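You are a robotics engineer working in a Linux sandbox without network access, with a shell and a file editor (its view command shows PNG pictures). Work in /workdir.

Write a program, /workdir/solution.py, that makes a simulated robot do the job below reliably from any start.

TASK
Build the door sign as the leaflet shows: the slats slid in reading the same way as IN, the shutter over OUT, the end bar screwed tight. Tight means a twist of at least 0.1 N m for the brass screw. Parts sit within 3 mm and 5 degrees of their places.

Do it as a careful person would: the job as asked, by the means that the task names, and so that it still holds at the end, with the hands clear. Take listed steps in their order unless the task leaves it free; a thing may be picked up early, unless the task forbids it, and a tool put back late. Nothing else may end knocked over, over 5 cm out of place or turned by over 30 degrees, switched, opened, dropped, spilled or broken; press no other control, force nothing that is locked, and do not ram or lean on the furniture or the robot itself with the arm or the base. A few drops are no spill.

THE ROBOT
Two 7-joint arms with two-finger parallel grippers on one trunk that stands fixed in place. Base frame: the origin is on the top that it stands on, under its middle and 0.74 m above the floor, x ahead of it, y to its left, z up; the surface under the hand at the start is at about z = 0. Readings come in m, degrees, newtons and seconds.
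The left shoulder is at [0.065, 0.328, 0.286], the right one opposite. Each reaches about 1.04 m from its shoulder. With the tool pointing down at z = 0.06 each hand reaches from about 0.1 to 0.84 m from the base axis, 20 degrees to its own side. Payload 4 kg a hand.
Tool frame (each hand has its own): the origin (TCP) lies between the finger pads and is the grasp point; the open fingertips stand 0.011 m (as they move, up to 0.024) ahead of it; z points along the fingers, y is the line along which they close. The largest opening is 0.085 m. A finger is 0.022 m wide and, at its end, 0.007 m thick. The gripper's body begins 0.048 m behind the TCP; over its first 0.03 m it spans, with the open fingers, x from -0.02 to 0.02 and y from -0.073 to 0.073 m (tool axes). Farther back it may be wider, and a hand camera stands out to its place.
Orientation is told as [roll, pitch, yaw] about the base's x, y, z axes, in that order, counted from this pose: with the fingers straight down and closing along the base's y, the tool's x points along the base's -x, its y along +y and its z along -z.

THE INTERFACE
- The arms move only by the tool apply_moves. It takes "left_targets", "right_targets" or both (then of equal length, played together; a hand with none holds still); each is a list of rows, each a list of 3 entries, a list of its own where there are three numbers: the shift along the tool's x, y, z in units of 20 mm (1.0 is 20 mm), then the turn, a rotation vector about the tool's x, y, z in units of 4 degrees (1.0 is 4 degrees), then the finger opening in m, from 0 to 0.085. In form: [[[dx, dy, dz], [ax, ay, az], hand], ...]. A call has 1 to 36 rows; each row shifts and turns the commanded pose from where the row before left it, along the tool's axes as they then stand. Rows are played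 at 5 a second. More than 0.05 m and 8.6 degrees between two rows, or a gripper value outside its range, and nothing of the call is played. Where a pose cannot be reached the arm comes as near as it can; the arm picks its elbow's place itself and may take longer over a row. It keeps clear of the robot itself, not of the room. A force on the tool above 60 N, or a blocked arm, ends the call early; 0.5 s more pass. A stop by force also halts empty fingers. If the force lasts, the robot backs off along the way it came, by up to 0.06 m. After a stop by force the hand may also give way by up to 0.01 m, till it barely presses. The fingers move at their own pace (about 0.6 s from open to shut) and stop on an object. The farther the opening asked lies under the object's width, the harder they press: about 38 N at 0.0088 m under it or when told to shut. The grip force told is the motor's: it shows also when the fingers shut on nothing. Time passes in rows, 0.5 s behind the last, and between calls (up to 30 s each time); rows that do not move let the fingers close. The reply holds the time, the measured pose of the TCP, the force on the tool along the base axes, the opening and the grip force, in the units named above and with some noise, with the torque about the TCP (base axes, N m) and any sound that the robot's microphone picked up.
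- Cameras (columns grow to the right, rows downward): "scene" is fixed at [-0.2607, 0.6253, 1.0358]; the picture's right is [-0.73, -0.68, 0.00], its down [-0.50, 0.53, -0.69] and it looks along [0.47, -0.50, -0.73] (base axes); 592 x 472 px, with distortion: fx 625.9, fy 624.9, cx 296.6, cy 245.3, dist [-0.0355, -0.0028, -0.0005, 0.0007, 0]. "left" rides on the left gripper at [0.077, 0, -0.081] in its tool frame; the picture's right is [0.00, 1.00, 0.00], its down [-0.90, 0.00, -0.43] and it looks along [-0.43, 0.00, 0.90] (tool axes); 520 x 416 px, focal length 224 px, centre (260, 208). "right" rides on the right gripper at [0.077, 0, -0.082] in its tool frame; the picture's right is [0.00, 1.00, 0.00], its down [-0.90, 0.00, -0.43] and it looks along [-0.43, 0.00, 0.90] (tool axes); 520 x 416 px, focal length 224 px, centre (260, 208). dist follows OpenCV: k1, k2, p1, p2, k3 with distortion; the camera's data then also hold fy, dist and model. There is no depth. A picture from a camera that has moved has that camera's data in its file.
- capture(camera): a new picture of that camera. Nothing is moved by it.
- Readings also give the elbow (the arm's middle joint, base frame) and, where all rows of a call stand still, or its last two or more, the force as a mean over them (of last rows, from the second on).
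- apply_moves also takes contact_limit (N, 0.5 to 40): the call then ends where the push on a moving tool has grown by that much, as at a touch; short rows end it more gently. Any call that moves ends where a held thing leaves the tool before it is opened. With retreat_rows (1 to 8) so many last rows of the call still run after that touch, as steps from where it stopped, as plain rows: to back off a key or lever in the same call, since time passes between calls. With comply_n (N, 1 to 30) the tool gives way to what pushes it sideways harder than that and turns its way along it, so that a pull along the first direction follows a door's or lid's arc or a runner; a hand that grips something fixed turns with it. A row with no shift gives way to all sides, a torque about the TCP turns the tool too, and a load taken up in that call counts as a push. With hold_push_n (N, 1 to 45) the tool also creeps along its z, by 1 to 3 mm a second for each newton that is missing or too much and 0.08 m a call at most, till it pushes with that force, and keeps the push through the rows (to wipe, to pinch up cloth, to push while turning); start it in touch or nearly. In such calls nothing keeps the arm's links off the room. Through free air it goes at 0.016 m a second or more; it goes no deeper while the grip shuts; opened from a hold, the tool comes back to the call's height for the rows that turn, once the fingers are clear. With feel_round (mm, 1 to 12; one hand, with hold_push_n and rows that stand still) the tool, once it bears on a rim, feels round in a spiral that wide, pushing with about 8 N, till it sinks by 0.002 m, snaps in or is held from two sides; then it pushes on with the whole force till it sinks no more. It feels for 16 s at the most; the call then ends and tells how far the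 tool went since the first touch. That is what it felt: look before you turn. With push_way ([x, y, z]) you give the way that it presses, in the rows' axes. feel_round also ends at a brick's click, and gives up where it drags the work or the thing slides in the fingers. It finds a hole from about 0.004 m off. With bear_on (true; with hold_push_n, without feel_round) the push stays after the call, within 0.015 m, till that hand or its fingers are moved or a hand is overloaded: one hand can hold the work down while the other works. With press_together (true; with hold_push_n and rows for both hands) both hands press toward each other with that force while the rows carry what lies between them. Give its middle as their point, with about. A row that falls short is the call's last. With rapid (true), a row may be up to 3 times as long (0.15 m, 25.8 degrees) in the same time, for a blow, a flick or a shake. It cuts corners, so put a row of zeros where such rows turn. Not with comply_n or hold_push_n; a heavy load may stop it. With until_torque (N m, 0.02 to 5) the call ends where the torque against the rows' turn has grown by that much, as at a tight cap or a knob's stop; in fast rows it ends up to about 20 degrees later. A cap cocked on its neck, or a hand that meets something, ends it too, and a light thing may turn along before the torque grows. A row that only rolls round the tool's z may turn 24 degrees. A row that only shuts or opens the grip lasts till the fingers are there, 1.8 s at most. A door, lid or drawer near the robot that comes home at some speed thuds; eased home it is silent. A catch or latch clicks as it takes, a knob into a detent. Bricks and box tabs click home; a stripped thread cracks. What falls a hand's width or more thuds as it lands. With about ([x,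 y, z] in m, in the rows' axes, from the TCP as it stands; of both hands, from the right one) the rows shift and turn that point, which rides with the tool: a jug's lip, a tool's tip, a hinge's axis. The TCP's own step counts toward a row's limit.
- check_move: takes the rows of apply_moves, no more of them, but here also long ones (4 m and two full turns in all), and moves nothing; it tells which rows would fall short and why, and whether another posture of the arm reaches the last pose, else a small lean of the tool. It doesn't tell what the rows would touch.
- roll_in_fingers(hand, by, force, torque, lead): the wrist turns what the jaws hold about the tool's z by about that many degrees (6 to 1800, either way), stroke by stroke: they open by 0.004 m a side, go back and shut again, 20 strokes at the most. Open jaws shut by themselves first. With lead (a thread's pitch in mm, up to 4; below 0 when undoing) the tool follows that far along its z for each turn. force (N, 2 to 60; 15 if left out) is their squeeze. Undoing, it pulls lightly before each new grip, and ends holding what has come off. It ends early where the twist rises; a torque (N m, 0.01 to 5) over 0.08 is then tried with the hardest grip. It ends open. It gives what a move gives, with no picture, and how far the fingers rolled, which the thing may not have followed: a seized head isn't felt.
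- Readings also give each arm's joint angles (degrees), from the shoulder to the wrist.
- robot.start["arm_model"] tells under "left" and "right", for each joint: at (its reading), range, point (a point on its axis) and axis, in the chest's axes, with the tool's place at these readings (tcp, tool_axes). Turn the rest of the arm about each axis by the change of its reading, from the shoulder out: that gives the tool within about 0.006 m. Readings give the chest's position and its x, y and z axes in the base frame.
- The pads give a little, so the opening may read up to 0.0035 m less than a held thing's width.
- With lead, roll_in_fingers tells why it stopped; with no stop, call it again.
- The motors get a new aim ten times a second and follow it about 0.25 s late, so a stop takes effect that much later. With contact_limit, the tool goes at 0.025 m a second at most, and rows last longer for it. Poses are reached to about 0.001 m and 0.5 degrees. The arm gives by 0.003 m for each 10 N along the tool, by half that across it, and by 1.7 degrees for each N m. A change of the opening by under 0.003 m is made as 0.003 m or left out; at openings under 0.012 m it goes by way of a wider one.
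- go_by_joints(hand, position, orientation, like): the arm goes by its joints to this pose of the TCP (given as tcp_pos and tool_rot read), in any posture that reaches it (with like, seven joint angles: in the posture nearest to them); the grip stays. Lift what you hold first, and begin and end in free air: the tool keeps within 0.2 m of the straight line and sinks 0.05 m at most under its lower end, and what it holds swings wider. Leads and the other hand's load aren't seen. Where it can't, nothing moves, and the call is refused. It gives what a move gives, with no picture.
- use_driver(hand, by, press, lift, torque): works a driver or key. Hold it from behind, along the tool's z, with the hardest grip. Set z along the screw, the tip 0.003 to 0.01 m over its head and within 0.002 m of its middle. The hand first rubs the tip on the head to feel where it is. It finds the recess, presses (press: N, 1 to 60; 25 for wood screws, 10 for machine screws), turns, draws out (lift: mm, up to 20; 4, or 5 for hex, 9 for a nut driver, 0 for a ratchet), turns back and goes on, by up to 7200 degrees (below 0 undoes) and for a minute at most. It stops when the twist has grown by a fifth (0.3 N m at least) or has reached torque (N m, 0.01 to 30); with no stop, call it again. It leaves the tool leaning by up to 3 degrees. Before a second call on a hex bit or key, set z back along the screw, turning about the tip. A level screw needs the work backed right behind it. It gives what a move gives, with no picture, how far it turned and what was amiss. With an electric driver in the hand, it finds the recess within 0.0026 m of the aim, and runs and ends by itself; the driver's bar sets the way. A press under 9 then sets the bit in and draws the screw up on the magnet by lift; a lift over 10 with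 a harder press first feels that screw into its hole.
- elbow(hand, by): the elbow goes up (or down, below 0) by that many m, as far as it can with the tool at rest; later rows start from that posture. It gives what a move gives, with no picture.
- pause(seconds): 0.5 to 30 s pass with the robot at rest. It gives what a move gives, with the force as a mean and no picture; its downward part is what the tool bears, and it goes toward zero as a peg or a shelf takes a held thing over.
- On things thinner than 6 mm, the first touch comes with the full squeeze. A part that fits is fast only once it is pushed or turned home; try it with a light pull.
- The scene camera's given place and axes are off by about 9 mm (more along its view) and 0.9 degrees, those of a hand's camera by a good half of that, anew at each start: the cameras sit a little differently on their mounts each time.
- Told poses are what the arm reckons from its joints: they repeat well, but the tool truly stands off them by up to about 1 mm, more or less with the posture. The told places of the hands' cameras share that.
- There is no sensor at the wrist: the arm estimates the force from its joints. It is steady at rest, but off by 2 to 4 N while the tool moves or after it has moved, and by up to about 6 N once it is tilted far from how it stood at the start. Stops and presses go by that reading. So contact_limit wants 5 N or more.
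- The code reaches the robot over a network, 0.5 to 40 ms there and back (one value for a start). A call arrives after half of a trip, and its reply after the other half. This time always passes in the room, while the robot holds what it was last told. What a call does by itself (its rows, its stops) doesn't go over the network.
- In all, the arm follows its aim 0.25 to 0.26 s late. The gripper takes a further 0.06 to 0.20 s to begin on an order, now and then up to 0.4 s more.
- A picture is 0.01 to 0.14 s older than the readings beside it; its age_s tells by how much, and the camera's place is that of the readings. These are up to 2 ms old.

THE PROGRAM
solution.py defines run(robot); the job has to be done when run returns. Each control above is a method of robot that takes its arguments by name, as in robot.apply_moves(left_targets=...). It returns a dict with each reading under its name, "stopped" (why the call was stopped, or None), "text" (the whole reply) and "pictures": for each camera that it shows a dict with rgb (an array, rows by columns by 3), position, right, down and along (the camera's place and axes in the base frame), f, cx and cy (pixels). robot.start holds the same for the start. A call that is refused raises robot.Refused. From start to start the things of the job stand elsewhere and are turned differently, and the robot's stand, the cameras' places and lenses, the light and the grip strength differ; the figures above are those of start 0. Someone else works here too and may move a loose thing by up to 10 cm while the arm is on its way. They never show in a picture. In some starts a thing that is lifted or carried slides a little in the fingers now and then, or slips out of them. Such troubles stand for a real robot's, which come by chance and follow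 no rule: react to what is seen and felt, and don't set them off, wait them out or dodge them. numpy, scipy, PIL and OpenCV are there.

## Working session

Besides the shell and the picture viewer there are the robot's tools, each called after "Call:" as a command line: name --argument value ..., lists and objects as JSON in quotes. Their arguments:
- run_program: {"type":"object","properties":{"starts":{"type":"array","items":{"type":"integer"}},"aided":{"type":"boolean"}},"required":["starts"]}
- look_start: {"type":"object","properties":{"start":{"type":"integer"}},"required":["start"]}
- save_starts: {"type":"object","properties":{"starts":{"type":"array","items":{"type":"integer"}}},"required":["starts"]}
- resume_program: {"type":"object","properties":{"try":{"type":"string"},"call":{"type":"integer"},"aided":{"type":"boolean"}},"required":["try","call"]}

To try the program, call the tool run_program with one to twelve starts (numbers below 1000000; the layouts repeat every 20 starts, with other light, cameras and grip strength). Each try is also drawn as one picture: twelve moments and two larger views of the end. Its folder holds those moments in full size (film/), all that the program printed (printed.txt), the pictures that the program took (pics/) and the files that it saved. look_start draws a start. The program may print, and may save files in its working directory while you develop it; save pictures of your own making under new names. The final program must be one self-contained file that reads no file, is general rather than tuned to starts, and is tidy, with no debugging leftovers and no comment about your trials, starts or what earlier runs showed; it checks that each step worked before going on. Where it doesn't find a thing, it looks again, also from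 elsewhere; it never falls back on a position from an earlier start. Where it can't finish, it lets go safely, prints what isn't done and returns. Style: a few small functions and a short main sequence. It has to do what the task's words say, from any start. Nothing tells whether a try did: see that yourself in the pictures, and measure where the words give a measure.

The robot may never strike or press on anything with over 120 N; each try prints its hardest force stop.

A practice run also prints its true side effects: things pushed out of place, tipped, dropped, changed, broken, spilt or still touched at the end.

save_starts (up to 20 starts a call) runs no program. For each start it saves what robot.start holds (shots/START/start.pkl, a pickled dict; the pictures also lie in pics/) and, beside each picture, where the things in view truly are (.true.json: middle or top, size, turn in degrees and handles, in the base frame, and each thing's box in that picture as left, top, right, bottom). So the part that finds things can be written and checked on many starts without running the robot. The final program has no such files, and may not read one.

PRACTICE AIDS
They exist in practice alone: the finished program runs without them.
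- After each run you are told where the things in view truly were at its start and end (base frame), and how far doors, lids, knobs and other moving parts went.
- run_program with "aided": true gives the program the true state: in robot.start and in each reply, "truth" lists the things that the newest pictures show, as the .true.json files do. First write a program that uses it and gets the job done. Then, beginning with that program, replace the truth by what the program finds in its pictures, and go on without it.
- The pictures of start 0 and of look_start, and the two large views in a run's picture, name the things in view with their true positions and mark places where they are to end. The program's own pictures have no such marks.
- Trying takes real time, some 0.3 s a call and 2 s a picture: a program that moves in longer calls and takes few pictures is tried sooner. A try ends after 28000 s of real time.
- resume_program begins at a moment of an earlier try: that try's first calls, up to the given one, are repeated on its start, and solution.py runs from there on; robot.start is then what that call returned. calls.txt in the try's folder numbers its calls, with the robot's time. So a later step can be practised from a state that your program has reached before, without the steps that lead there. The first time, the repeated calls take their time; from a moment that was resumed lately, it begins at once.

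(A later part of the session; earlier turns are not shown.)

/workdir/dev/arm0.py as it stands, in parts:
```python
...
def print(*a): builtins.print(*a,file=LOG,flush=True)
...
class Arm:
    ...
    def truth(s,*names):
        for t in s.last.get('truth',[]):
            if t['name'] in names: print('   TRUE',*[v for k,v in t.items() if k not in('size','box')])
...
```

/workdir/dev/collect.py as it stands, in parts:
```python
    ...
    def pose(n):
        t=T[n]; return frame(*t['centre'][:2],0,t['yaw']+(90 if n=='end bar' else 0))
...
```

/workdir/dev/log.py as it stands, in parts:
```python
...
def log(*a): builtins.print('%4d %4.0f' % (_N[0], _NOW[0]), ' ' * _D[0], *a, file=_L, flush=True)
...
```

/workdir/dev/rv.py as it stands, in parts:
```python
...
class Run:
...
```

```bash
cd /workdir; cat > dev/lg.sh <<'E'
#!/bin/bash
# lg.sh RUN from to : compact log
awk -v a=${2:-0} -v b=${3:-99999} '$1>=a && $1<=b' /workdir/runs/$1/log.txt | sed -E 's/; the commanded pose.*//; s/\((right|left) hand\)//; s/-0\.0([,)])/0\1/g; s/\.0([,)])/\1/g; s/the force on the tool changed by as much as was asked/TOUCH/; s/ +/ /g; s/^ //; s/ -> True/ OK/; s/ -> False/ NO/' | cut -c1-${W:-170}
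E
chmod +x dev/lg.sh; dev/lg.sh 023_start0 49 260 | grep -v "confirm v[0-9]* [a-z ]*OK\|locate.*OK" 
```

```text
49 106 calibrate -> [5] [-1.267, -2.496, -5.234, -12.855, 0.233, -1.15](209.7,83.1,0,-88) true(0.2,0.3,12,0)
49 106 clear_lane 
49 106 start_in_track name slat 0.03575 0.0008
49 106 fetch name slat [(145.3,35.8,16.8,0)]
49 106 pick R name slat (0,0,28,180)
56 132 pick OK 
56 132 carry R (251.1,-75.8,16.8,-88)
56 132 route [[0, 0, 0, 0, 0.0],True]
58 137 carry OK 
59 137 steady R v59 OK [[-0.25, 0.79], [0, 0.99], [0, 0.95], [0, 0.98], [0, 0.89]] true(0.4,0.2,5.9,0.4) tilt 0
59 137 fetch -> [R,(145.3,35.8,16.8,0)] 
63 143 follow [v63] OK s0.90 (209.4,83.4,0,-88.1) true(-0.6,-0.4,12,0.1)
63 143 steady R v63 OK [[-0.25, 0.84], [0, 0.99], [0, 0.94], [0, 0.98], [0, 0.83]] true(0.1,0.2,5.7,0.1) tilt 0
65 145 start_in_track OK 
65 145 push_home name slat 0.03575 0.1888
69 157 ! r wanted (60,-505,220,-180) at (55,-503.9,219.2,179.5) w36.0 None [-6, -34, 52, 136, 28, 69, -139]
78 179 follow [v78] OK s0.94 (208.9,84.1,0,-87.8) true(0.1,0.1,12,-0.2)
78 179 inspect 0.0593 0.03575 -> v78 na(-20.8,35.7,22,0) ho(27.7,163.1,6,-154)
78 179 push_home -> 0.0015 
78 179 start_in_track hours slat 0 0.0008
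78 179 fetch hours slat [(145.3,0,16.8,0)]
78 179 pick R hours slat (0,0,28,180)
90 200 pick OK 
90 200 carry R (215.2,-76.1,16.8,-87.8)
90 200 route [[0, -8, 0, 0, 0.0],False]
91 202 ! r wanted (373.1,62.1,53.2,-62.2) at (373.9,62.4,50.1,-62.3) w0.0 stopped in row 5 : the held thing left the tool
92 203 find hours slat
99 213 follow [v95,v97,v99] OK s0.82 (209.3,83.9,0,-88.1) true(-0.1,-0.2,12,0.1)
99 213 carry NO 
99 213 pick R hours slat (0,0,28,180)
106 220 pick OK 
106 220 carry R (214.7,-76.3,16.8,-88.1)
106 220 route [[0, -8, 0, 0, 0.0],False]
108 228 carry OK 
109 228 steady R v109 NO [[0, 0.92], [-3, 0.97], [-4.5, 0.92], [-5.5, 0.94], [-6, 0.82]] true(-0.4,0.4,1.2,0.4) tilt 0
109 228 put_aside R
109 228 carry R (359.2,53.7,0,-90)
109 228 route [[0, 0, 0, 0, 0.0],True]
111 232 carry OK 
111 232 lower R (359.2,53.7,0,-90)
113 235 ! r wanted (359.2,54.3,27.7,90) at (359,54,31.4,89.7) w24.9 stopped in row 6 : TOUCH
115 238 pick R hours slat (0,0,28,180)
122 243 pick OK 
122 243 carry R (214.9,-76.5,16.8,-88)
122 243 route [[0, 0, 0, 0, 0.0],True]
124 248 carry OK 
125 248 steady R v125 OK [[0, 0.94], [0, 0.99], [0, 0.97], [0, 0.98], [0, 0.96]] true(-0.4,-0.6,5.7,0.2) tilt 0
125 248 fetch -> [R,(145.3,0,16.8,0)] 
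129 253 follow [v129] OK s0.91 (209.2,84.8,0,-88.1) true(-0.2,-0.2,12,0.1)
129 253 steady R v129 OK [[0, 0.97], [0, 0.99], [0, 0.97], [0, 0.98], [0, 0.96]] true(-0.6,-0.3,5.6,-0.4) tilt 0
131 255 start_in_track OK 
131 255 push_home hours slat 0 0.1898
144 290 follow [v144] OK s0.92 (208.1,85.5,0,-87.8) true(-0.4,0.9,12,-0.2)
144 290 inspect 0.0593 0 -> v144 na(-19.8,35.7,22,0) ho(-20,0.7,22,0)
144 290 push_home -> 0.001 
144 290 start_in_track shutter -0.03575 0.0008
144 290 fetch shutter [(105.5,-35.8,16.8,0),(105.5,-35.8,16.8,180)]
144 290 pick L shutter (0,0,28,180)
151 297 pick OK 
151 297 carry L (177.1,-36.2,16.8,92.2)
153 301 ! l wanted (177.1,-37.9,54.3,-87.8) at (180.9,-39.5,54.1,-87.8) w0.0 stopped in row 10 : the held thing left the tool
154 302 find shutter
161 313 follow [v157,v159,v161] OK s0.85 (208,86.3,0,-87.6) true(0.4,1,12,-0.4)
161 313 carry NO 
161 313 pick L shutter (0,0,28,180)
168 324 pick OK 
168 324 carry L (177.4,-35.6,16.8,92.4)
170 327 carry OK 
171 327 steady L v171 OK [[0, 0.95], [4.25, 0.78], [0, 0.88], [0.25, 0.91], [-0.5, 0.94]] true(0.3,-0.4,10,0.3) tilt 0
171 327 fetch -> [L,(105.5,-35.8,16.8,180)] 
175 332 follow [v175] OK s0.90 (208,85.8,0,-88.2) true(-0.2,1,12,0.2)
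175 332 steady L v175 OK [[0, 0.88], [4.5, 0.73], [0, 0.86], [0.25, 0.91], [0, 0.55]] true(0.3,-0.5,10.2,-0.2) tilt 0
177 334 start_in_track OK 
177 334 push_home shutter -0.03575 0.1196
185 350 follow [v185] OK s0.96 (208.4,86.8,0,-88.4) true(0.8,0.5,12,0.4)
185 350 inspect -0.0203 -0.03575 -> v185 na(-20.8,35.7,22,0) ho(-21,-0.3,22,0) sh(-61.3,-35.9,27,180)
185 350 push_home -> 0.001 
185 350 set_bar end bar
185 350 fetch end bar [(70,0,15.7,90),(70,0,15.7,-90)]
185 350 pick L end bar (0,0,36.2,180)
192 359 pick OK 
192 359 carry L (210.9,1.9,15.7,1.6)
194 364 carry OK 
195 364 steady L v195 OK [[0.25, 0.84], [8, 0.16], [0, 0.95], [6, 0.04], [0, 0.97]] true(1.1,0.6,7.4,-0.6) tilt 0
195 364 fetch -> [L,(70,0,15.7,90)] 
198 368 feel 0.07 0 0.034
202 378 ! l wanted (210.2,15.6,46,1.8) at (210,15.3,49.7,1.6) w0.0 stopped in row 8 : TOUCH
203 379 feel -> 0.02568 
203 379 stand_screw screw
203 379 fetch screw [12]
203 379 detour screw [12] -> [0.6105,R,(0,0,26.3,0),(418.1,235.6,0,-30)] 
203 379 pick R screw (0,0,26.3,0)
216 406 pick OK 
216 406 carry R (418.1,235.6,0,-30)
218 409 ! r wanted (416.3,236.6,54.3,-30) at (398.5,209.5,57.3,119.5) w0.0 stopped in row 5 : the held thing left the tool
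219 410 find screw
226 422 follow [v222,v224,v226] OK s0.89 (208.9,85.9,0,-88.4) true(-0.1,0.1,12,0.4)
226 422 carry NO 
226 422 detour screw [12] -> [0.3914,R,(0,0,26.3,0),(418.9,205.9,0,-30)] 
226 422 pick R screw (0,0,26.3,0)
233 434 pick OK 
233 434 carry R (418.9,205.9,0,-30)
235 441 carry OK 
235 441 lower R (418.9,205.9,0,-30)
239 446 pick R screw (-11.5,0,25,0.0 p50)
246 453 confirm v246 screw NO s0.10 (418.3,204.3,0,-26.7) true(-1.3,0.1,4,-78.3)
246 453 pick OK 
246 453 carry R (206.7,3.4,49.3,-28.4 p-82)
246 453 route [[0, -8, 0, 0, 0.0],False]
248 459 carry OK 
249 459 steady R v249 NO [[2.5, 0.48], [-4.25, 0.3], [0.25, 0.23], [0.25, 0.33], [-0.75, 0.7]] true(10.7,-0.2,4.5,-52.7 p36) tilt 31
249 459 put_aside R
249 459 carry R (417.4,207.1,0,-30)
249 459 route [[0, -8, 0, 0, 0.0],False]
251 466 carry OK 
251 466 lower R (417.4,207.1,0,-30)
255 473 pick R screw (-11.5,0,25,0.0 p50)
```

```bash
cd /workdir; dev/lg.sh 023_start0 255 | cut -c1-150; python3 dev/rv.py 023_start0 1 241 243 246 249 257 259
```

```text
255 473 pick R screw (-11.5,0,25,0.0 p50)
257 474 locate [v257] screw [0.417, 0.207] 0.13 OK (416.8,206,0,-28.1) true(-0.5,-0.1,4,-83.9)
257 474 confirm v257 screw OK s0.92 (416.7,205.9,0,-27.8) true(-0.5,0,4,-84.2)
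259 476 confirm v259 screw OK s0.82 (416.1,206.7,0,-27.6) true(0.5,-0.5,4,-84.4)
262 478 confirm v262 screw NO s0.10 (415.9,206.4,0,-27.8) true(0.5,0,4,-80.2)
262 478 pick OK 
262 478 carry R (205.2,4.6,49.3,-28.4 p-82)
262 478 route [[0, -8, 0, 0, 0.0],False]
264 485 carry OK 
265 485 confirm v265 board OK s0.85 (207.2,87.1,0,-88.4) true(1.1,1.8,12,0.4)
265 485 steady R v265 NO [[-0.5, 0.57], [-0.25, 0.34], [-8, 0.28], [-8, 0.28], [0, 0.61]] true(11.3,-0.1,4,-55.8 p34) tilt 29
265 485 put_aside R
265 485 carry R (417.2,207.1,0,-30)
265 485 route [[-0.05, -8, 0, 0, 0.0],False]
267 492 ! r wanted (407.5,212.6,86.2,-30) at (407,212.9,85,-30.2) w0.0 stopped in row 27 : the held thing left the tool
268 493 find screw
275 502 follow [v271,v273,v275] OK s0.85 (209.2,86.1,0,-88.5) true(0.1,-0.2,12,0.5)
275 502 locate [v271,v273,v275] screw [0.407, 0.213] 0.25 0.25 [0,0.016] OK (607.3,-15.7,15.8,-104.5 p2) true(-162.5,-252.1,0.2,45.5)
275 502 carry NO 
275 502 detour screw [12] -> [68.65,L,(1.5,0,26.3,0),(449.2,116.1,0,-60)] 
275 502 pick L screw (1.5,0,26.3,0)
280 520 route [[-0.1, 0, 0, 0, 0.0],False]
281 526 ! l wanted (607.3,-16.4,127.1,-104.5 p2) at (606.7,-13.6,146.1,-103.8 p2) w60.3 None [19, 56, -34, 54, 28, 74, 57]
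282 526 confirm v282 screw NO s0.38 (607.3,-15.7,15.8,-104.5 p2) true(-162.5,-252.1,0.2,45.5)
282 526 find screw
282 526 route [[-0.1, 0, 0, 0, 0.0],False]
283 530 ! l wanted (407.3,-15.7,200,0) at (410.3,-15.6,190.6,-0.5 p-3) w85.3 None [36, 33, -12, 85, 5, 65, -48]
289 537 follow [v285,v287,v289] OK s0.78 (207.4,85.5,0,-88) true(-0.4,1.6,12,0)
289 537 locate [v285,v287,v289] screw [0.407, -0.016] 0.25 0.25 [0,0.016] OK (614,-116.3,17.5,81.4 p-1) true(263.9,256.9,-8.3,-140.4)
289 537 pick NO 
289 537 detour screw [12] -> [27.83,R,(-1.5,0,26.3,180),(507.4,-274.5,0,-90)] 
289 537 pick R screw (-1.5,0,26.3,180)
295 555 ! r wanted (615,-117.3,128.8,-98.6 p1) at (612,-123.5,152.2,-99.8 p1) w60.3 None [29, 45, 16, 68, -10, 67, -114]
296 555 confirm v296 screw OK s0.41 (619.4,-112.1,17.2,93.3) true(307.3,200.2,-8.3,-152.3)
297 556 ! r wanted (620.7,-113.2,71.5,-86.7) at (609.8,-120,157.8,-99) w42.9 stopped in row 2 : the force on the tool passed its limit at 82 N (the re
298 556 confirm v298 screw NO s0.00 (619.4,-112.1,17.2,93.3) true(307.3,200.2,-8.3,-152.3)
298 556 pick NO 
298 556 detour screw [12] -> [32.12,R,(-1.5,0,26.3,180),(507.4,-274.5,0,-90)] 
298 556 pick R screw (-1.5,0,26.3,180)
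299 559 ! r wanted (620.7,-113.2,128.5,-86.7) at (624.6,-124.6,165.4,-90.3) w62.1 stopped in row 3 : the force on the tool passed its limit at 74 N (t
300 559 confirm v300 screw OK s0.45 (611.3,-116.4,17.6,96.8) true(322.2,171.7,-8.3,-155.8)
301 561 ! r wanted (612.7,-117.4,71.9,-83.2) at (612,-121.1,151.7,-87.7) w24.9 stopped in row 4 : the force on the tool passed its limit at 68 N (the 
302 561 confirm v302 screw NO s0.00 (611.3,-116.4,17.6,96.8) true(322.2,171.7,-8.3,-155.8)
302 561 pick NO 
302 561 detour screw [12] -> [29.45,R,(-1.5,0,26.3,180),(507.4,-274.5,0,-90)] 
302 561 pick R screw (-1.5,0,26.3,180)
303 564 ! r wanted (612.7,-117.4,128.9,-83.2) at (616.1,-123.1,158.7,-84.8) w61.2 None [27, 44, 13, 68, -9, 66, -100]
304 564 confirm v304 screw OK s0.50 (606.7,-105.6,17.6,89.4) true(286.3,208.8,-8.3,-148.4)
305 565 ! r wanted (607.8,-106.6,71.9,-90.6) at (612.2,-120.6,155.1,-85.3) w41.5 stopped in row 2 : the force on the tool passed its limit at 67 N (th
306 565 confirm v306 screw OK s0.48 (597.5,-109.3,18.1,90.8) true(295,192.1,-8.3,-149.8)
307 566 ! r wanted (598.6,-110.3,44.4,-89.2) at (613,-120.1,154.5,-85.5) w24.1 stopped in row 2 : TOUCH
307 566 pick NO 
307 566 detour screw [12] -> [31.17,R,(-1.5,0,26.3,180),(507.4,-274.5,0,-90)] 
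307 566 pick R screw (-1.5,0,26.3,180)
308 569 ! r wanted (598.6,-110.3,129.4,-89.2) at (598.6,-116.2,150.2,-90) w59.7 None [29, 44, 14, 70, -10, 66, -105]
309 569 confirm v309 screw OK s0.75 (596.1,-112.3,18.2,89.2) true(292.5,199.3,-8.3,-148.2)
310 570 ! r wanted (597.2,-113.3,72.5,-90.8) at (598.3,-114.5,145.6,-90.2) w47.6 stopped in row 2 : the force on the tool passed its limit at 60 N (th
311 570 confirm v311 screw OK s0.71 (594.2,-114.1,18.3,86.3 p-1) true(284,212.5,-8.3,-145.3)
312 571 ! r wanted (595.3,-115.1,44.6,-93.7 p1) at (597.3,-114,133.8,-90.8) w24.1 stopped in row 5 : TOUCH
312 571 pick NO 
312 571 detour screw [12] -> [27.34,R,(-1.5,0,26.3,180),(507.4,-274.5,0,-90)] 
312 571 pick R screw (-1.5,0,26.3,180)
313 574 ! r wanted (595.3,-115.1,129.6,-93.7 p1) at (592.9,-111.9,138.7,-93.4) w60.0 None [30, 46, 15, 70, -11, 67, -108]
314 574 confirm v314 screw OK s0.82 (593.8,-114.8,18.4,87.4) true(288.9,206.3,-8.3,-146.4)
315 575 ! r wanted (594.9,-115.9,72.7,-92.6) at (592.5,-112.5,121,-92.6) w24.9 stopped in row 4 : the force on the tool passed its limit at 66 N (the 
316 575 confirm v316 screw OK s0.83 (590.6,-115.5,18.5,87.6) true(290.4,202.1,-8.3,-146.6)
317 576 ! r wanted (591.7,-116.5,44.8,-92.4) at (591.5,-112,120.2,-92.5) w24.4 stopped in row 3 : TOUCH
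317 576 pick NO 
317 576 detour screw [12] -> [26.61,R,(-1.5,0,26.3,180),(507.4,-274.5,0,-90)] 
317 576 pick R screw (-1.5,0,26.3,180)
319 580 confirm v319 screw OK s0.77 (597.5,-109.9,18.1,85.7 p-1) true(277.3,218.6,-8.3,-144.7)
320 581 ! r wanted (598.5,-111,72.4,-94.3 p1) at (589.4,-111,116,-93.9) w24.1 stopped in row 3 : the force on the tool passed its limit at 60 N (the r
321 581 confirm v321 screw OK s0.79 (598.4,-108.3,18.1,88.8) true(287.1,203.6,-8.3,-147.8)
322 582 ! r wanted (599.5,-109.4,44.3,-91.2) at (588.5,-110.7,114.6,-93.9) w24.4 stopped in row 2 : TOUCH
322 582 pick NO 
322 582 detour screw [12] -> [31.6,R,(-1.5,0,26.3,180),(507.4,-274.5,0,-90)] 
322 582 pick R screw (-1.5,0,26.3,180)
323 585 ! r wanted (599.5,-109.4,129.3,-91.2) at (594.1,-110.7,133,-91.2) w58.9 None [30, 47, 15, 69, -11, 68, -106]
324 585 confirm v324 screw OK s0.59 (597.7,-108.9,18.1,86.7 p-1) true(280.2,213.6,-8.3,-145.7)
325 586 ! r wanted (598.8,-110,72.4,-93.3 p1) at (590.7,-108.4,118.4,-92.7) w23.5 stopped in row 4 : the force on the tool passed its limit at 64 N (t
326 586 confirm v326 screw OK s0.83 (596.6,-108.8,18.2,88.7) true(287.3,202.3,-8.3,-147.7)
327 588 ! r wanted (597.7,-109.8,44.4,-91.3) at (588.8,-109.1,115.8,-92.7) w24.1 stopped in row 2 : TOUCH
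327 588 pick NO 
330 595 END na(-20.8,35.7,22,0) ho(-21,-0.3,22,0) en(69,-0.4,18,90) sh(-61.3,-35.9,27,180)
```

View /tmp/o.png

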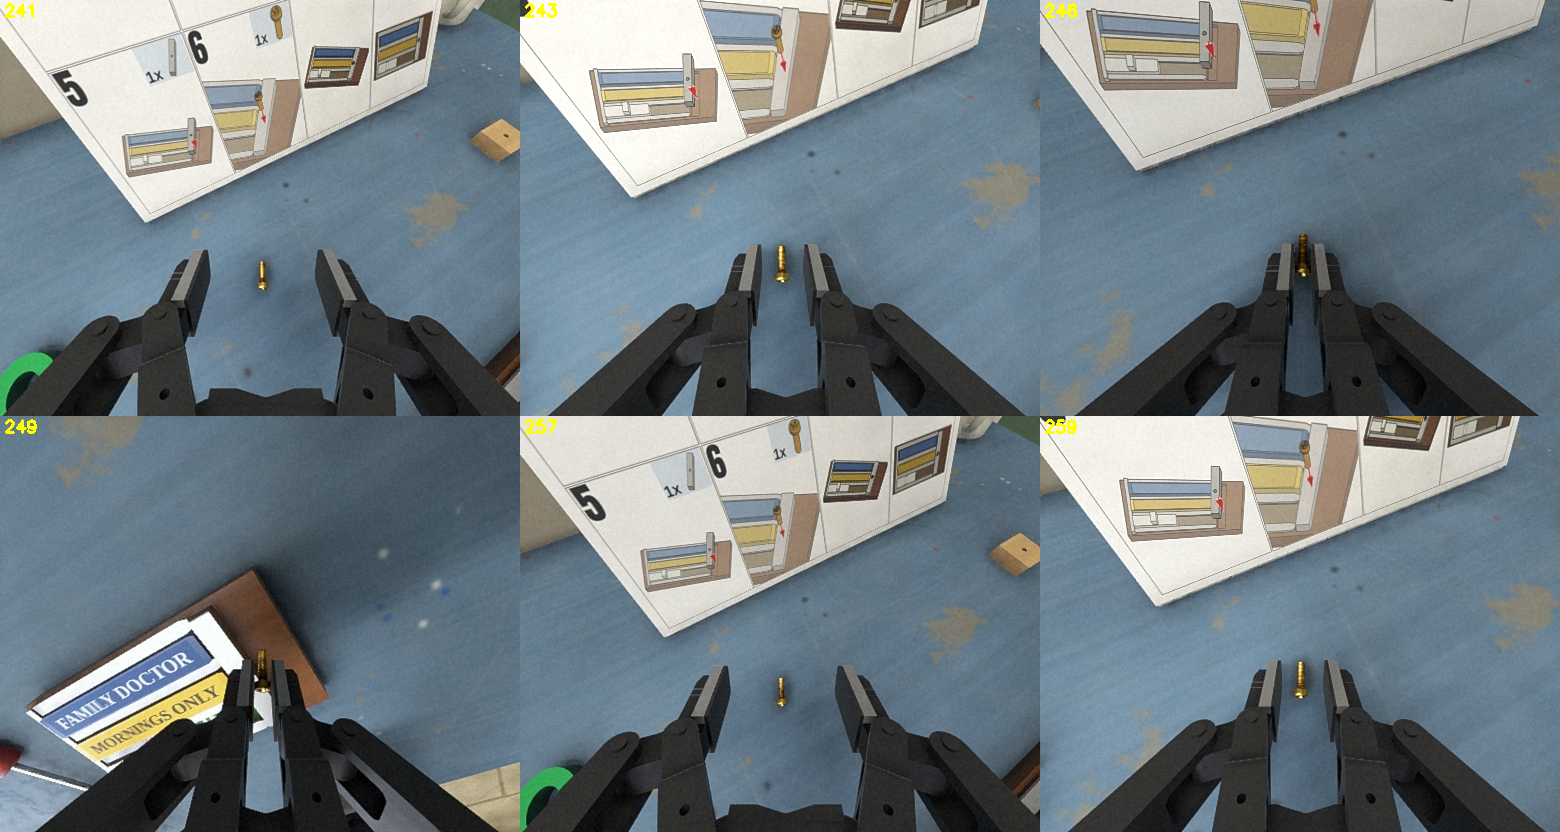

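```bash
cd /workdir; python3 dev/rv.py 023_start0 1 271 273 275; python3 - <<'E'
import sys; sys.path.insert(0,'dev')
from rv import *
R=Run('023_start0')
for n in (265,271,273,275,285): print(n,R[n].truth['brass screw'])
E
for s in 8 15 9; do echo == $s; dev/lg.sh 023_start$s 33 | grep -v "confirm v[0-9]* [a-z ]*OK\|route\|locate .16" | cut -c1-130 | head -42; done
```

```text
265 {'name': 'brass screw', 'centre': [0.223, -0.005, 0.046], 'size': [0.011, 0.011, 0.026], 'yaw': -72.0, 'tilt': 29, 'foot_top_z': [0.031, 0.061]}
271 {'name': 'brass screw', 'centre': [0.401, 0.194, 0.013], 'size': [0.011, 0.011, 0.026], 'yaw': -59.0, 'tilt': 0, 'foot_top_z': [0.0, 0.026]}
273 {'name': 'brass screw', 'centre': [0.401, 0.194, 0.013], 'size': [0.011, 0.011, 0.026], 'yaw': -59.0, 'tilt': 0, 'foot_top_z': [0.0, 0.026]}
275 {'name': 'brass screw', 'centre': [0.401, 0.194, 0.013], 'size': [0.011, 0.011, 0.026], 'yaw': -59.0, 'tilt': 0, 'foot_top_z': [0.0, 0.026]}
285 {'name': 'brass screw', 'centre': [0.401, 0.194, 0.013], 'size': [0.011, 0.011, 0.026], 'yaw': -59.0, 'tilt': 0, 'foot_top_z': [0.0, 0.026]}
== 8
33 68 locate [v24] board [0.234, 0.113] 0.15 0.05 OK (240.4,116.1,0,-43.1) true(30.2,-66.4,12,1.1)
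33 68 locate [v26] board [0.24, 0.116] 0.15 0.05 OK (188,107.8,0,-44.7) true(63.4,-22.7,12,2.7)
33 68 locate [v28] board [0.188, 0.108] 0.15 0.05 OK (199.5,67.3,0,-41.7) true(26.6,-3.5,12,-0.3)
33 68 locate [v31] board [0.199, 0.067] 0.15 0.05 OK (215.4,40.7,0,-41.9) true(-3,5.7,12,-0.1)
33 68 locate [v33] board [0.215, 0.041] 0.15 0.05 OK (227.2,45.8,0,-41.7) true(-8.4,-5.9,12,-0.3)
44 89 locate [v35] board [0.227, 0.046] 0.15 0.05 OK (221.6,47.7,0,-41.5) true(-3,-3.6,12,-0.5)
44 89 locate [v37] board [0.222, 0.048] 0.15 0.05 OK (207.7,51.5,0,-41.8) true(9.9,2.8,12,-0.2)
44 89 locate [v39] board [0.208, 0.052] 0.15 0.05 OK (223.3,49.2,0,-42) true(-3.2,-5.9,12,0)
44 89 locate [v42] board [0.223, 0.049] 0.15 0.05 OK (215.3,43.6,0,-41.6) true(-1,3.7,12,-0.4)
44 89 locate [v44] board [0.215, 0.044] 0.15 0.05 OK (227.9,49.3,0,-41.9) true(-6.6,-8.9,12,-0.1)
44 89 calibrate -> [5] [7.549, 0.931, 7.464, -3.55, 2.23, -3.541](217.3,46.6,0,-42) true(-0.5,0.1,12,0)
44 89 calibrate R
60 127 locate [v51] board [0.217, 0.047] 0.15 0.05 OK (216.2,43.4,0,-41.7) true(-1.8,3.3,12,-0.3)
60 127 locate [v53] board [0.216, 0.043] 0.15 0.05 OK (217.6,46,0,-41.4) true(-1.1,0.4,12,-0.6)
60 127 locate [v55] board [0.218, 0.046] 0.15 0.05 OK (213.7,46.7,0,-41.4) true(2.3,2.5,12,-0.6)
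60 127 locate [v58] board [0.214, 0.047] 0.15 0.05 OK (204.8,58.8,0,-41.4) true(16.9,-0.8,12,-0.6)
60 127 locate [v60] board [0.205, 0.059] 0.15 0.05 OK (214.8,46.1,0,-41.2) true(1.1,2.2,12,-0.8)
60 127 calibrate -> [5] [4.472, -2.536, -6.308, 7.047, 14.082, -10.175](216.8,46.7,0,-42.4) true(-0.1,0.4,12,0.4)
60 127 clear_lane 
60 127 pick R board (0,0,38.7,0)
62 151 locate [v62] board [0.217, 0.047] 0.13 OK (217.6,45.6,0,-42.2) true(-1.4,0.6,12,0.2)
67 157 pick OK 
72 167 follow [v72] OK s0.79 (203.9,59.5,0,-42.2) true(0.4,-0.4,12,0.2)
72 167 inspect 0 0 -> v72 
72 167 start_in_track name slat 0.03575 0.0008
72 167 fetch name slat [(145.3,35.8,16.8,0)]
72 167 pick R name slat (0,0,28,0)
74 169 locate [v74] name slat [0.488, 0.055] 0.13 OK (488.3,56,0,86.5) true(-1,-0.8,6,0.5)
79 174 pick OK 
79 174 carry R (346.6,-21.8,16.8,-42.2)
81 180 carry OK 
82 180 confirm v82 board NO s0.30 (203.9,59.5,0,-42.2) true(0.4,-0.4,12,0.2)
82 180 locate [v82] board [0.204, 0.06] 0.13 0.15 NO (203.9,59.5,0,-42.2) true(0.4,-0.4,12,0.2)
82 180 put_aside R
82 180 carry R (413.9,59.5,0,150)
84 190 carry OK 
84 190 lower R (413.9,59.5,0,150)
86 193 ! r wanted (413.3,59.9,27.8,150) at (415,60,29.6,150.2) w24.8 stopped in row 6 : TOUCH
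90 197 follow [v90] OK s0.84 (204,60,0,-42.1) true(0.7,-0.7,12,0.1)
90 197 inspect 0.07 0 -> v90 
90 197 clear_lane 
90 197 pick R name slat (0,0,28,0)
== 15
33 69 locate [v24] board [0.22, 0.083] 0.15 0.05 OK (228.8,79.5,0,7.9) true(-5,-0.8,12,0.1)
33 69 locate [v26] board [0.229, 0.079] 0.15 0.05 OK (222.2,83,0,8) true(1.1,-5.2,12,0)
33 69 locate [v28] board [0.222, 0.083] 0.15 0.05 OK (225,75.4,0,8) true(-0.6,2.7,12,0)
33 69 locate [v31] board [0.225, 0.075] 0.15 0.05 OK (216.3,75.5,0,7.9) true(8,1.4,12,0.1)
33 69 locate [v33] board [0.216, 0.076] 0.15 0.05 OK (226.5,77.2,0,7.8) true(-2.3,1.1,12,0.2)
33 69 calibrate -> [5] [0.991, 4.552, -4.516, 2.206, -5.171, 0.088](224.2,78,0,8.1) true(-0.2,0,12,-0.1)
33 69 calibrate R
49 106 locate [v40] board [0.224, 0.078] 0.15 0.05 OK (224.2,75.9,0,8.1) true(0.1,2.1,12,-0.1)
49 106 locate [v42] board [0.224, 0.076] 0.15 0.05 OK (223.8,81.6,0,8.4) true(-0.3,-3.6,12,-0.4)
49 106 locate [v44] board [0.224, 0.082] 0.15 0.05 OK (225.8,77.1,0,8.4) true(-1.6,1.2,12,-0.4)
49 106 locate [v47] board [0.226, 0.077] 0.15 0.05 OK (219.5,77.4,0,8.2) true(4.6,0,12,-0.2)
49 106 locate [v49] board [0.219, 0.077] 0.15 0.05 OK (225.1,77.4,0,8.5) true(-1,0.7,12,-0.5)
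49 106 calibrate -> [5] [-4.077, 0.849, -2.183, -6.752, -3.208, -4.395](223.8,79,0,8.1) true(0.1,-1,12,-0.1)
49 106 clear_lane 
49 106 start_in_track name slat 0.03575 0.0008
49 106 fetch name slat [(145.3,35.8,16.8,0)]
49 106 pick L name slat (0,0,28,0)
56 145 locate [v56] name slat [0.479, 0.155] 0.13 NO (478.8,155.3,0,-92.4) true(0.4,-0.8,6,0.4)
56 145 find name slat
63 156 follow [v59,v61,v63] OK s0.99 (224.3,78.3,0,8) true(-0.3,-0.3,12,0)
63 156 locate [v59,v61,v63] name slat [0.479, 0.155] 0.25 0.25 [0,0.016] OK (479.4,154.6,0,-93.3) true(-0.3,-1.4,6,1.3)
63 156 pick NO 
63 156 pick L name slat (0,0,28,0)
65 164 locate [v65] name slat [0.479, 0.155] 0.13 NO (479.4,154.6,0,-93.3) true(-0.3,-1.4,6,1.3)
65 164 find name slat
72 175 follow [v68,v70,v72] OK s0.99 (224.5,78.2,0,8) true(-0.6,-0.1,12,0)
72 175 locate [v68,v70,v72] name slat [0.479, 0.155] 0.25 0.25 [0,0.016] OK (479.6,154.5,0,-93.4) true(-0.4,-1.7,6,1.4)
72 175 pick NO 
72 175 pick L name slat (0,0,28,0)
74 182 locate [v74] name slat [0.48, 0.154] 0.13 OK (480.4,152,0,-92.6) true(-2.9,-2.6,6,0.6)
74 182 confirm v74 name slat NO s0.38 (480.4,152,0,-92.6) true(-2.9,-2.6,6,0.6)
74 182 find name slat
81 193 follow [v77,v79,v81] OK s0.99 (224.7,78.5,0,8.1) true(-0.7,-0.4,12,-0.1)
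81 193 locate [v77,v79,v81] name slat [0.48, 0.152] 0.25 0.25 [0,0.016] OK (479.5,154.7,0,-93.3) true(-0.2,-1.5,6,1.3)
81 193 pick NO 
81 193 pick L name slat (0,0,28,0)
83 202 locate [v83] name slat [0.48, 0.155] 0.13 OK (478.6,153.5,0,-92.5) true(-1.5,-0.7,6,0.5)
83 202 confirm v83 name slat NO s0.37 (478.6,153.5,0,-92.5) true(-1.5,-0.7,6,0.5)
83 202 find name slat
90 212 follow [v86,v88,v90] OK s0.97 (224.6,78.3,0,8) true(-0.6,-0.2,12,0)
90 212 locate [v86,v88,v90] name slat [0.479, 0.154] 0.25 0.25 [0,0.016] OK (479.6,154.6,0,-93.4) true(-0.3,-1.6,6,1.4)
90 212 pick NO 
== 9
33 69 locate [v24] board [0.204, 0.009] 0.15 0.05 OK (203.9,7.1,0,59.5) true(-2.9,2.8,12,-0.5)
33 69 locate [v26] board [0.204, 0.007] 0.15 0.05 OK (202.3,8.7,0,59.4) true(-3.5,0.6,12,-0.4)
33 69 locate [v28] board [0.202, 0.009] 0.15 0.05 OK (198,-0.8,0,59.3) true(6.8,1.7,12,-0.3)
33 69 locate [v31] board [0.198, -0.001] 0.15 0.05 OK (193.7,3.8,0,59.3) true(5.1,-4.3,12,-0.3)
33 69 locate [v33] board [0.194, 0.004] 0.15 0.05 OK (198.6,3,0,59.3) true(3.2,0.3,12,-0.3)
33 69 calibrate -> [5] [-0.152, 5.084, -5.634, -3.538, -0.406, 1.825](199.7,6.5,0,59.4) true(-0.3,-0.5,12,-0.4)
33 69 calibrate R
49 108 locate [v40] board [0.2, 0.006] 0.15 0.05 OK (202.7,8,0,59.1) true(-3.2,1.3,12,-0.1)
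49 108 locate [v42] board [0.203, 0.008] 0.15 0.05 OK (196.3,3.3,0,59.2) true(4.2,-1.9,12,-0.2)
49 108 locate [v44] board [0.196, 0.003] 0.15 0.05 OK (198,8.4,0,59.3) true(-1,-3,12,-0.3)
49 108 locate [v47] board [0.198, 0.008] 0.15 0.05 OK (200.2,2.1,0,59.1) true(3.3,2.2,12,-0.1)
49 108 locate [v49] board [0.2, 0.002] 0.15 0.05 OK (195.8,8.4,0,59.2) true(0.1,-4.9,12,-0.2)
49 108 calibrate -> [5] [0.165, 4.386, -4.022, -1.783, -4.309, 3.275](200,6.3,0,59.5) true(-0.3,-0.2,12,-0.5)
49 108 clear_lane 
49 108 pick L board (0,0,38.7,180)
56 147 locate [v56] board [0.2, 0.006] 0.13 OK (199.9,6.1,0,59.5) true(-0.1,-0.2,12,-0.5)
61 152 pick OK 
66 158 follow [v66] OK s0.76 (190.1,-11,0,59.7) true(0.8,0.6,12,-0.7)
66 158 inspect 0 0 -> v66 
66 158 start_in_track name slat 0.03575 0.0008
66 158 fetch name slat [(145.3,35.8,16.8,0)]
66 158 pick R name slat (0,0,28,0)
73 180 locate [v73] name slat [0.465, 0.142] 0.13 OK (464.8,142.2,0,104.3) true(-0.3,-0.1,6,-0.3)
75 181 confirm v75 name slat NO s0.17 (464.8,142.2,0,104.3) true(-63.7,22.2,6,-2.3)
76 183 pick NO 
76 183 pick R name slat (0,0,28,0)
78 184 locate [v78] name slat [0.465, 0.142] 0.13 OK (459.1,75.1,0,101.9) true(-0.1,0.1,6,0.1)
78 184 pick NO 
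78 184 pick R name slat (0,0,28,0)
80 185 locate [v80] name slat [0.459, 0.075] 0.13 OK (458.9,75,0,101.9) true(-0.1,-0.1,6,0.1)
85 190 pick OK 
85 190 carry R (240.2,145.5,16.8,59.7)
87 195 carry OK 
88 195 steady R v88 OK [[0.25, 0.76], [0, 0.99], [0, 0.95], [0, 0.99], [0, 0.87]] true(-0.4,-0.4,6.1,0.4) tilt 0
88 195 fetch -> [R,(145.3,35.8,16.8,0)] 
92 200 follow [v92] OK s0.83 (185,-11.1,0,61.2) true(-0.8,-0.5,12,-0.2)
92 200 steady R v92 OK [[0.5, 0.75], [0, 0.99], [0, 0.96], [0, 0.99], [0, 0.89]] true(-0.6,0.1,5.7,-0.1) tilt 0
94 203 start_in_track OK 
94 203 push_home name slat 0.03575 0.2004
102 218 follow [v102] NO s0.25 (185,-11.1,0,61.2) true(-136,-20.2,12,4.8)
102 218 find board
109 231 locate [v105,v107,v109] board [0.185, -0.011] 0.25 0.25 [0] OK (137.5,-140.7,0,66.3) true(0.4,0.8,12,-0.3)
```

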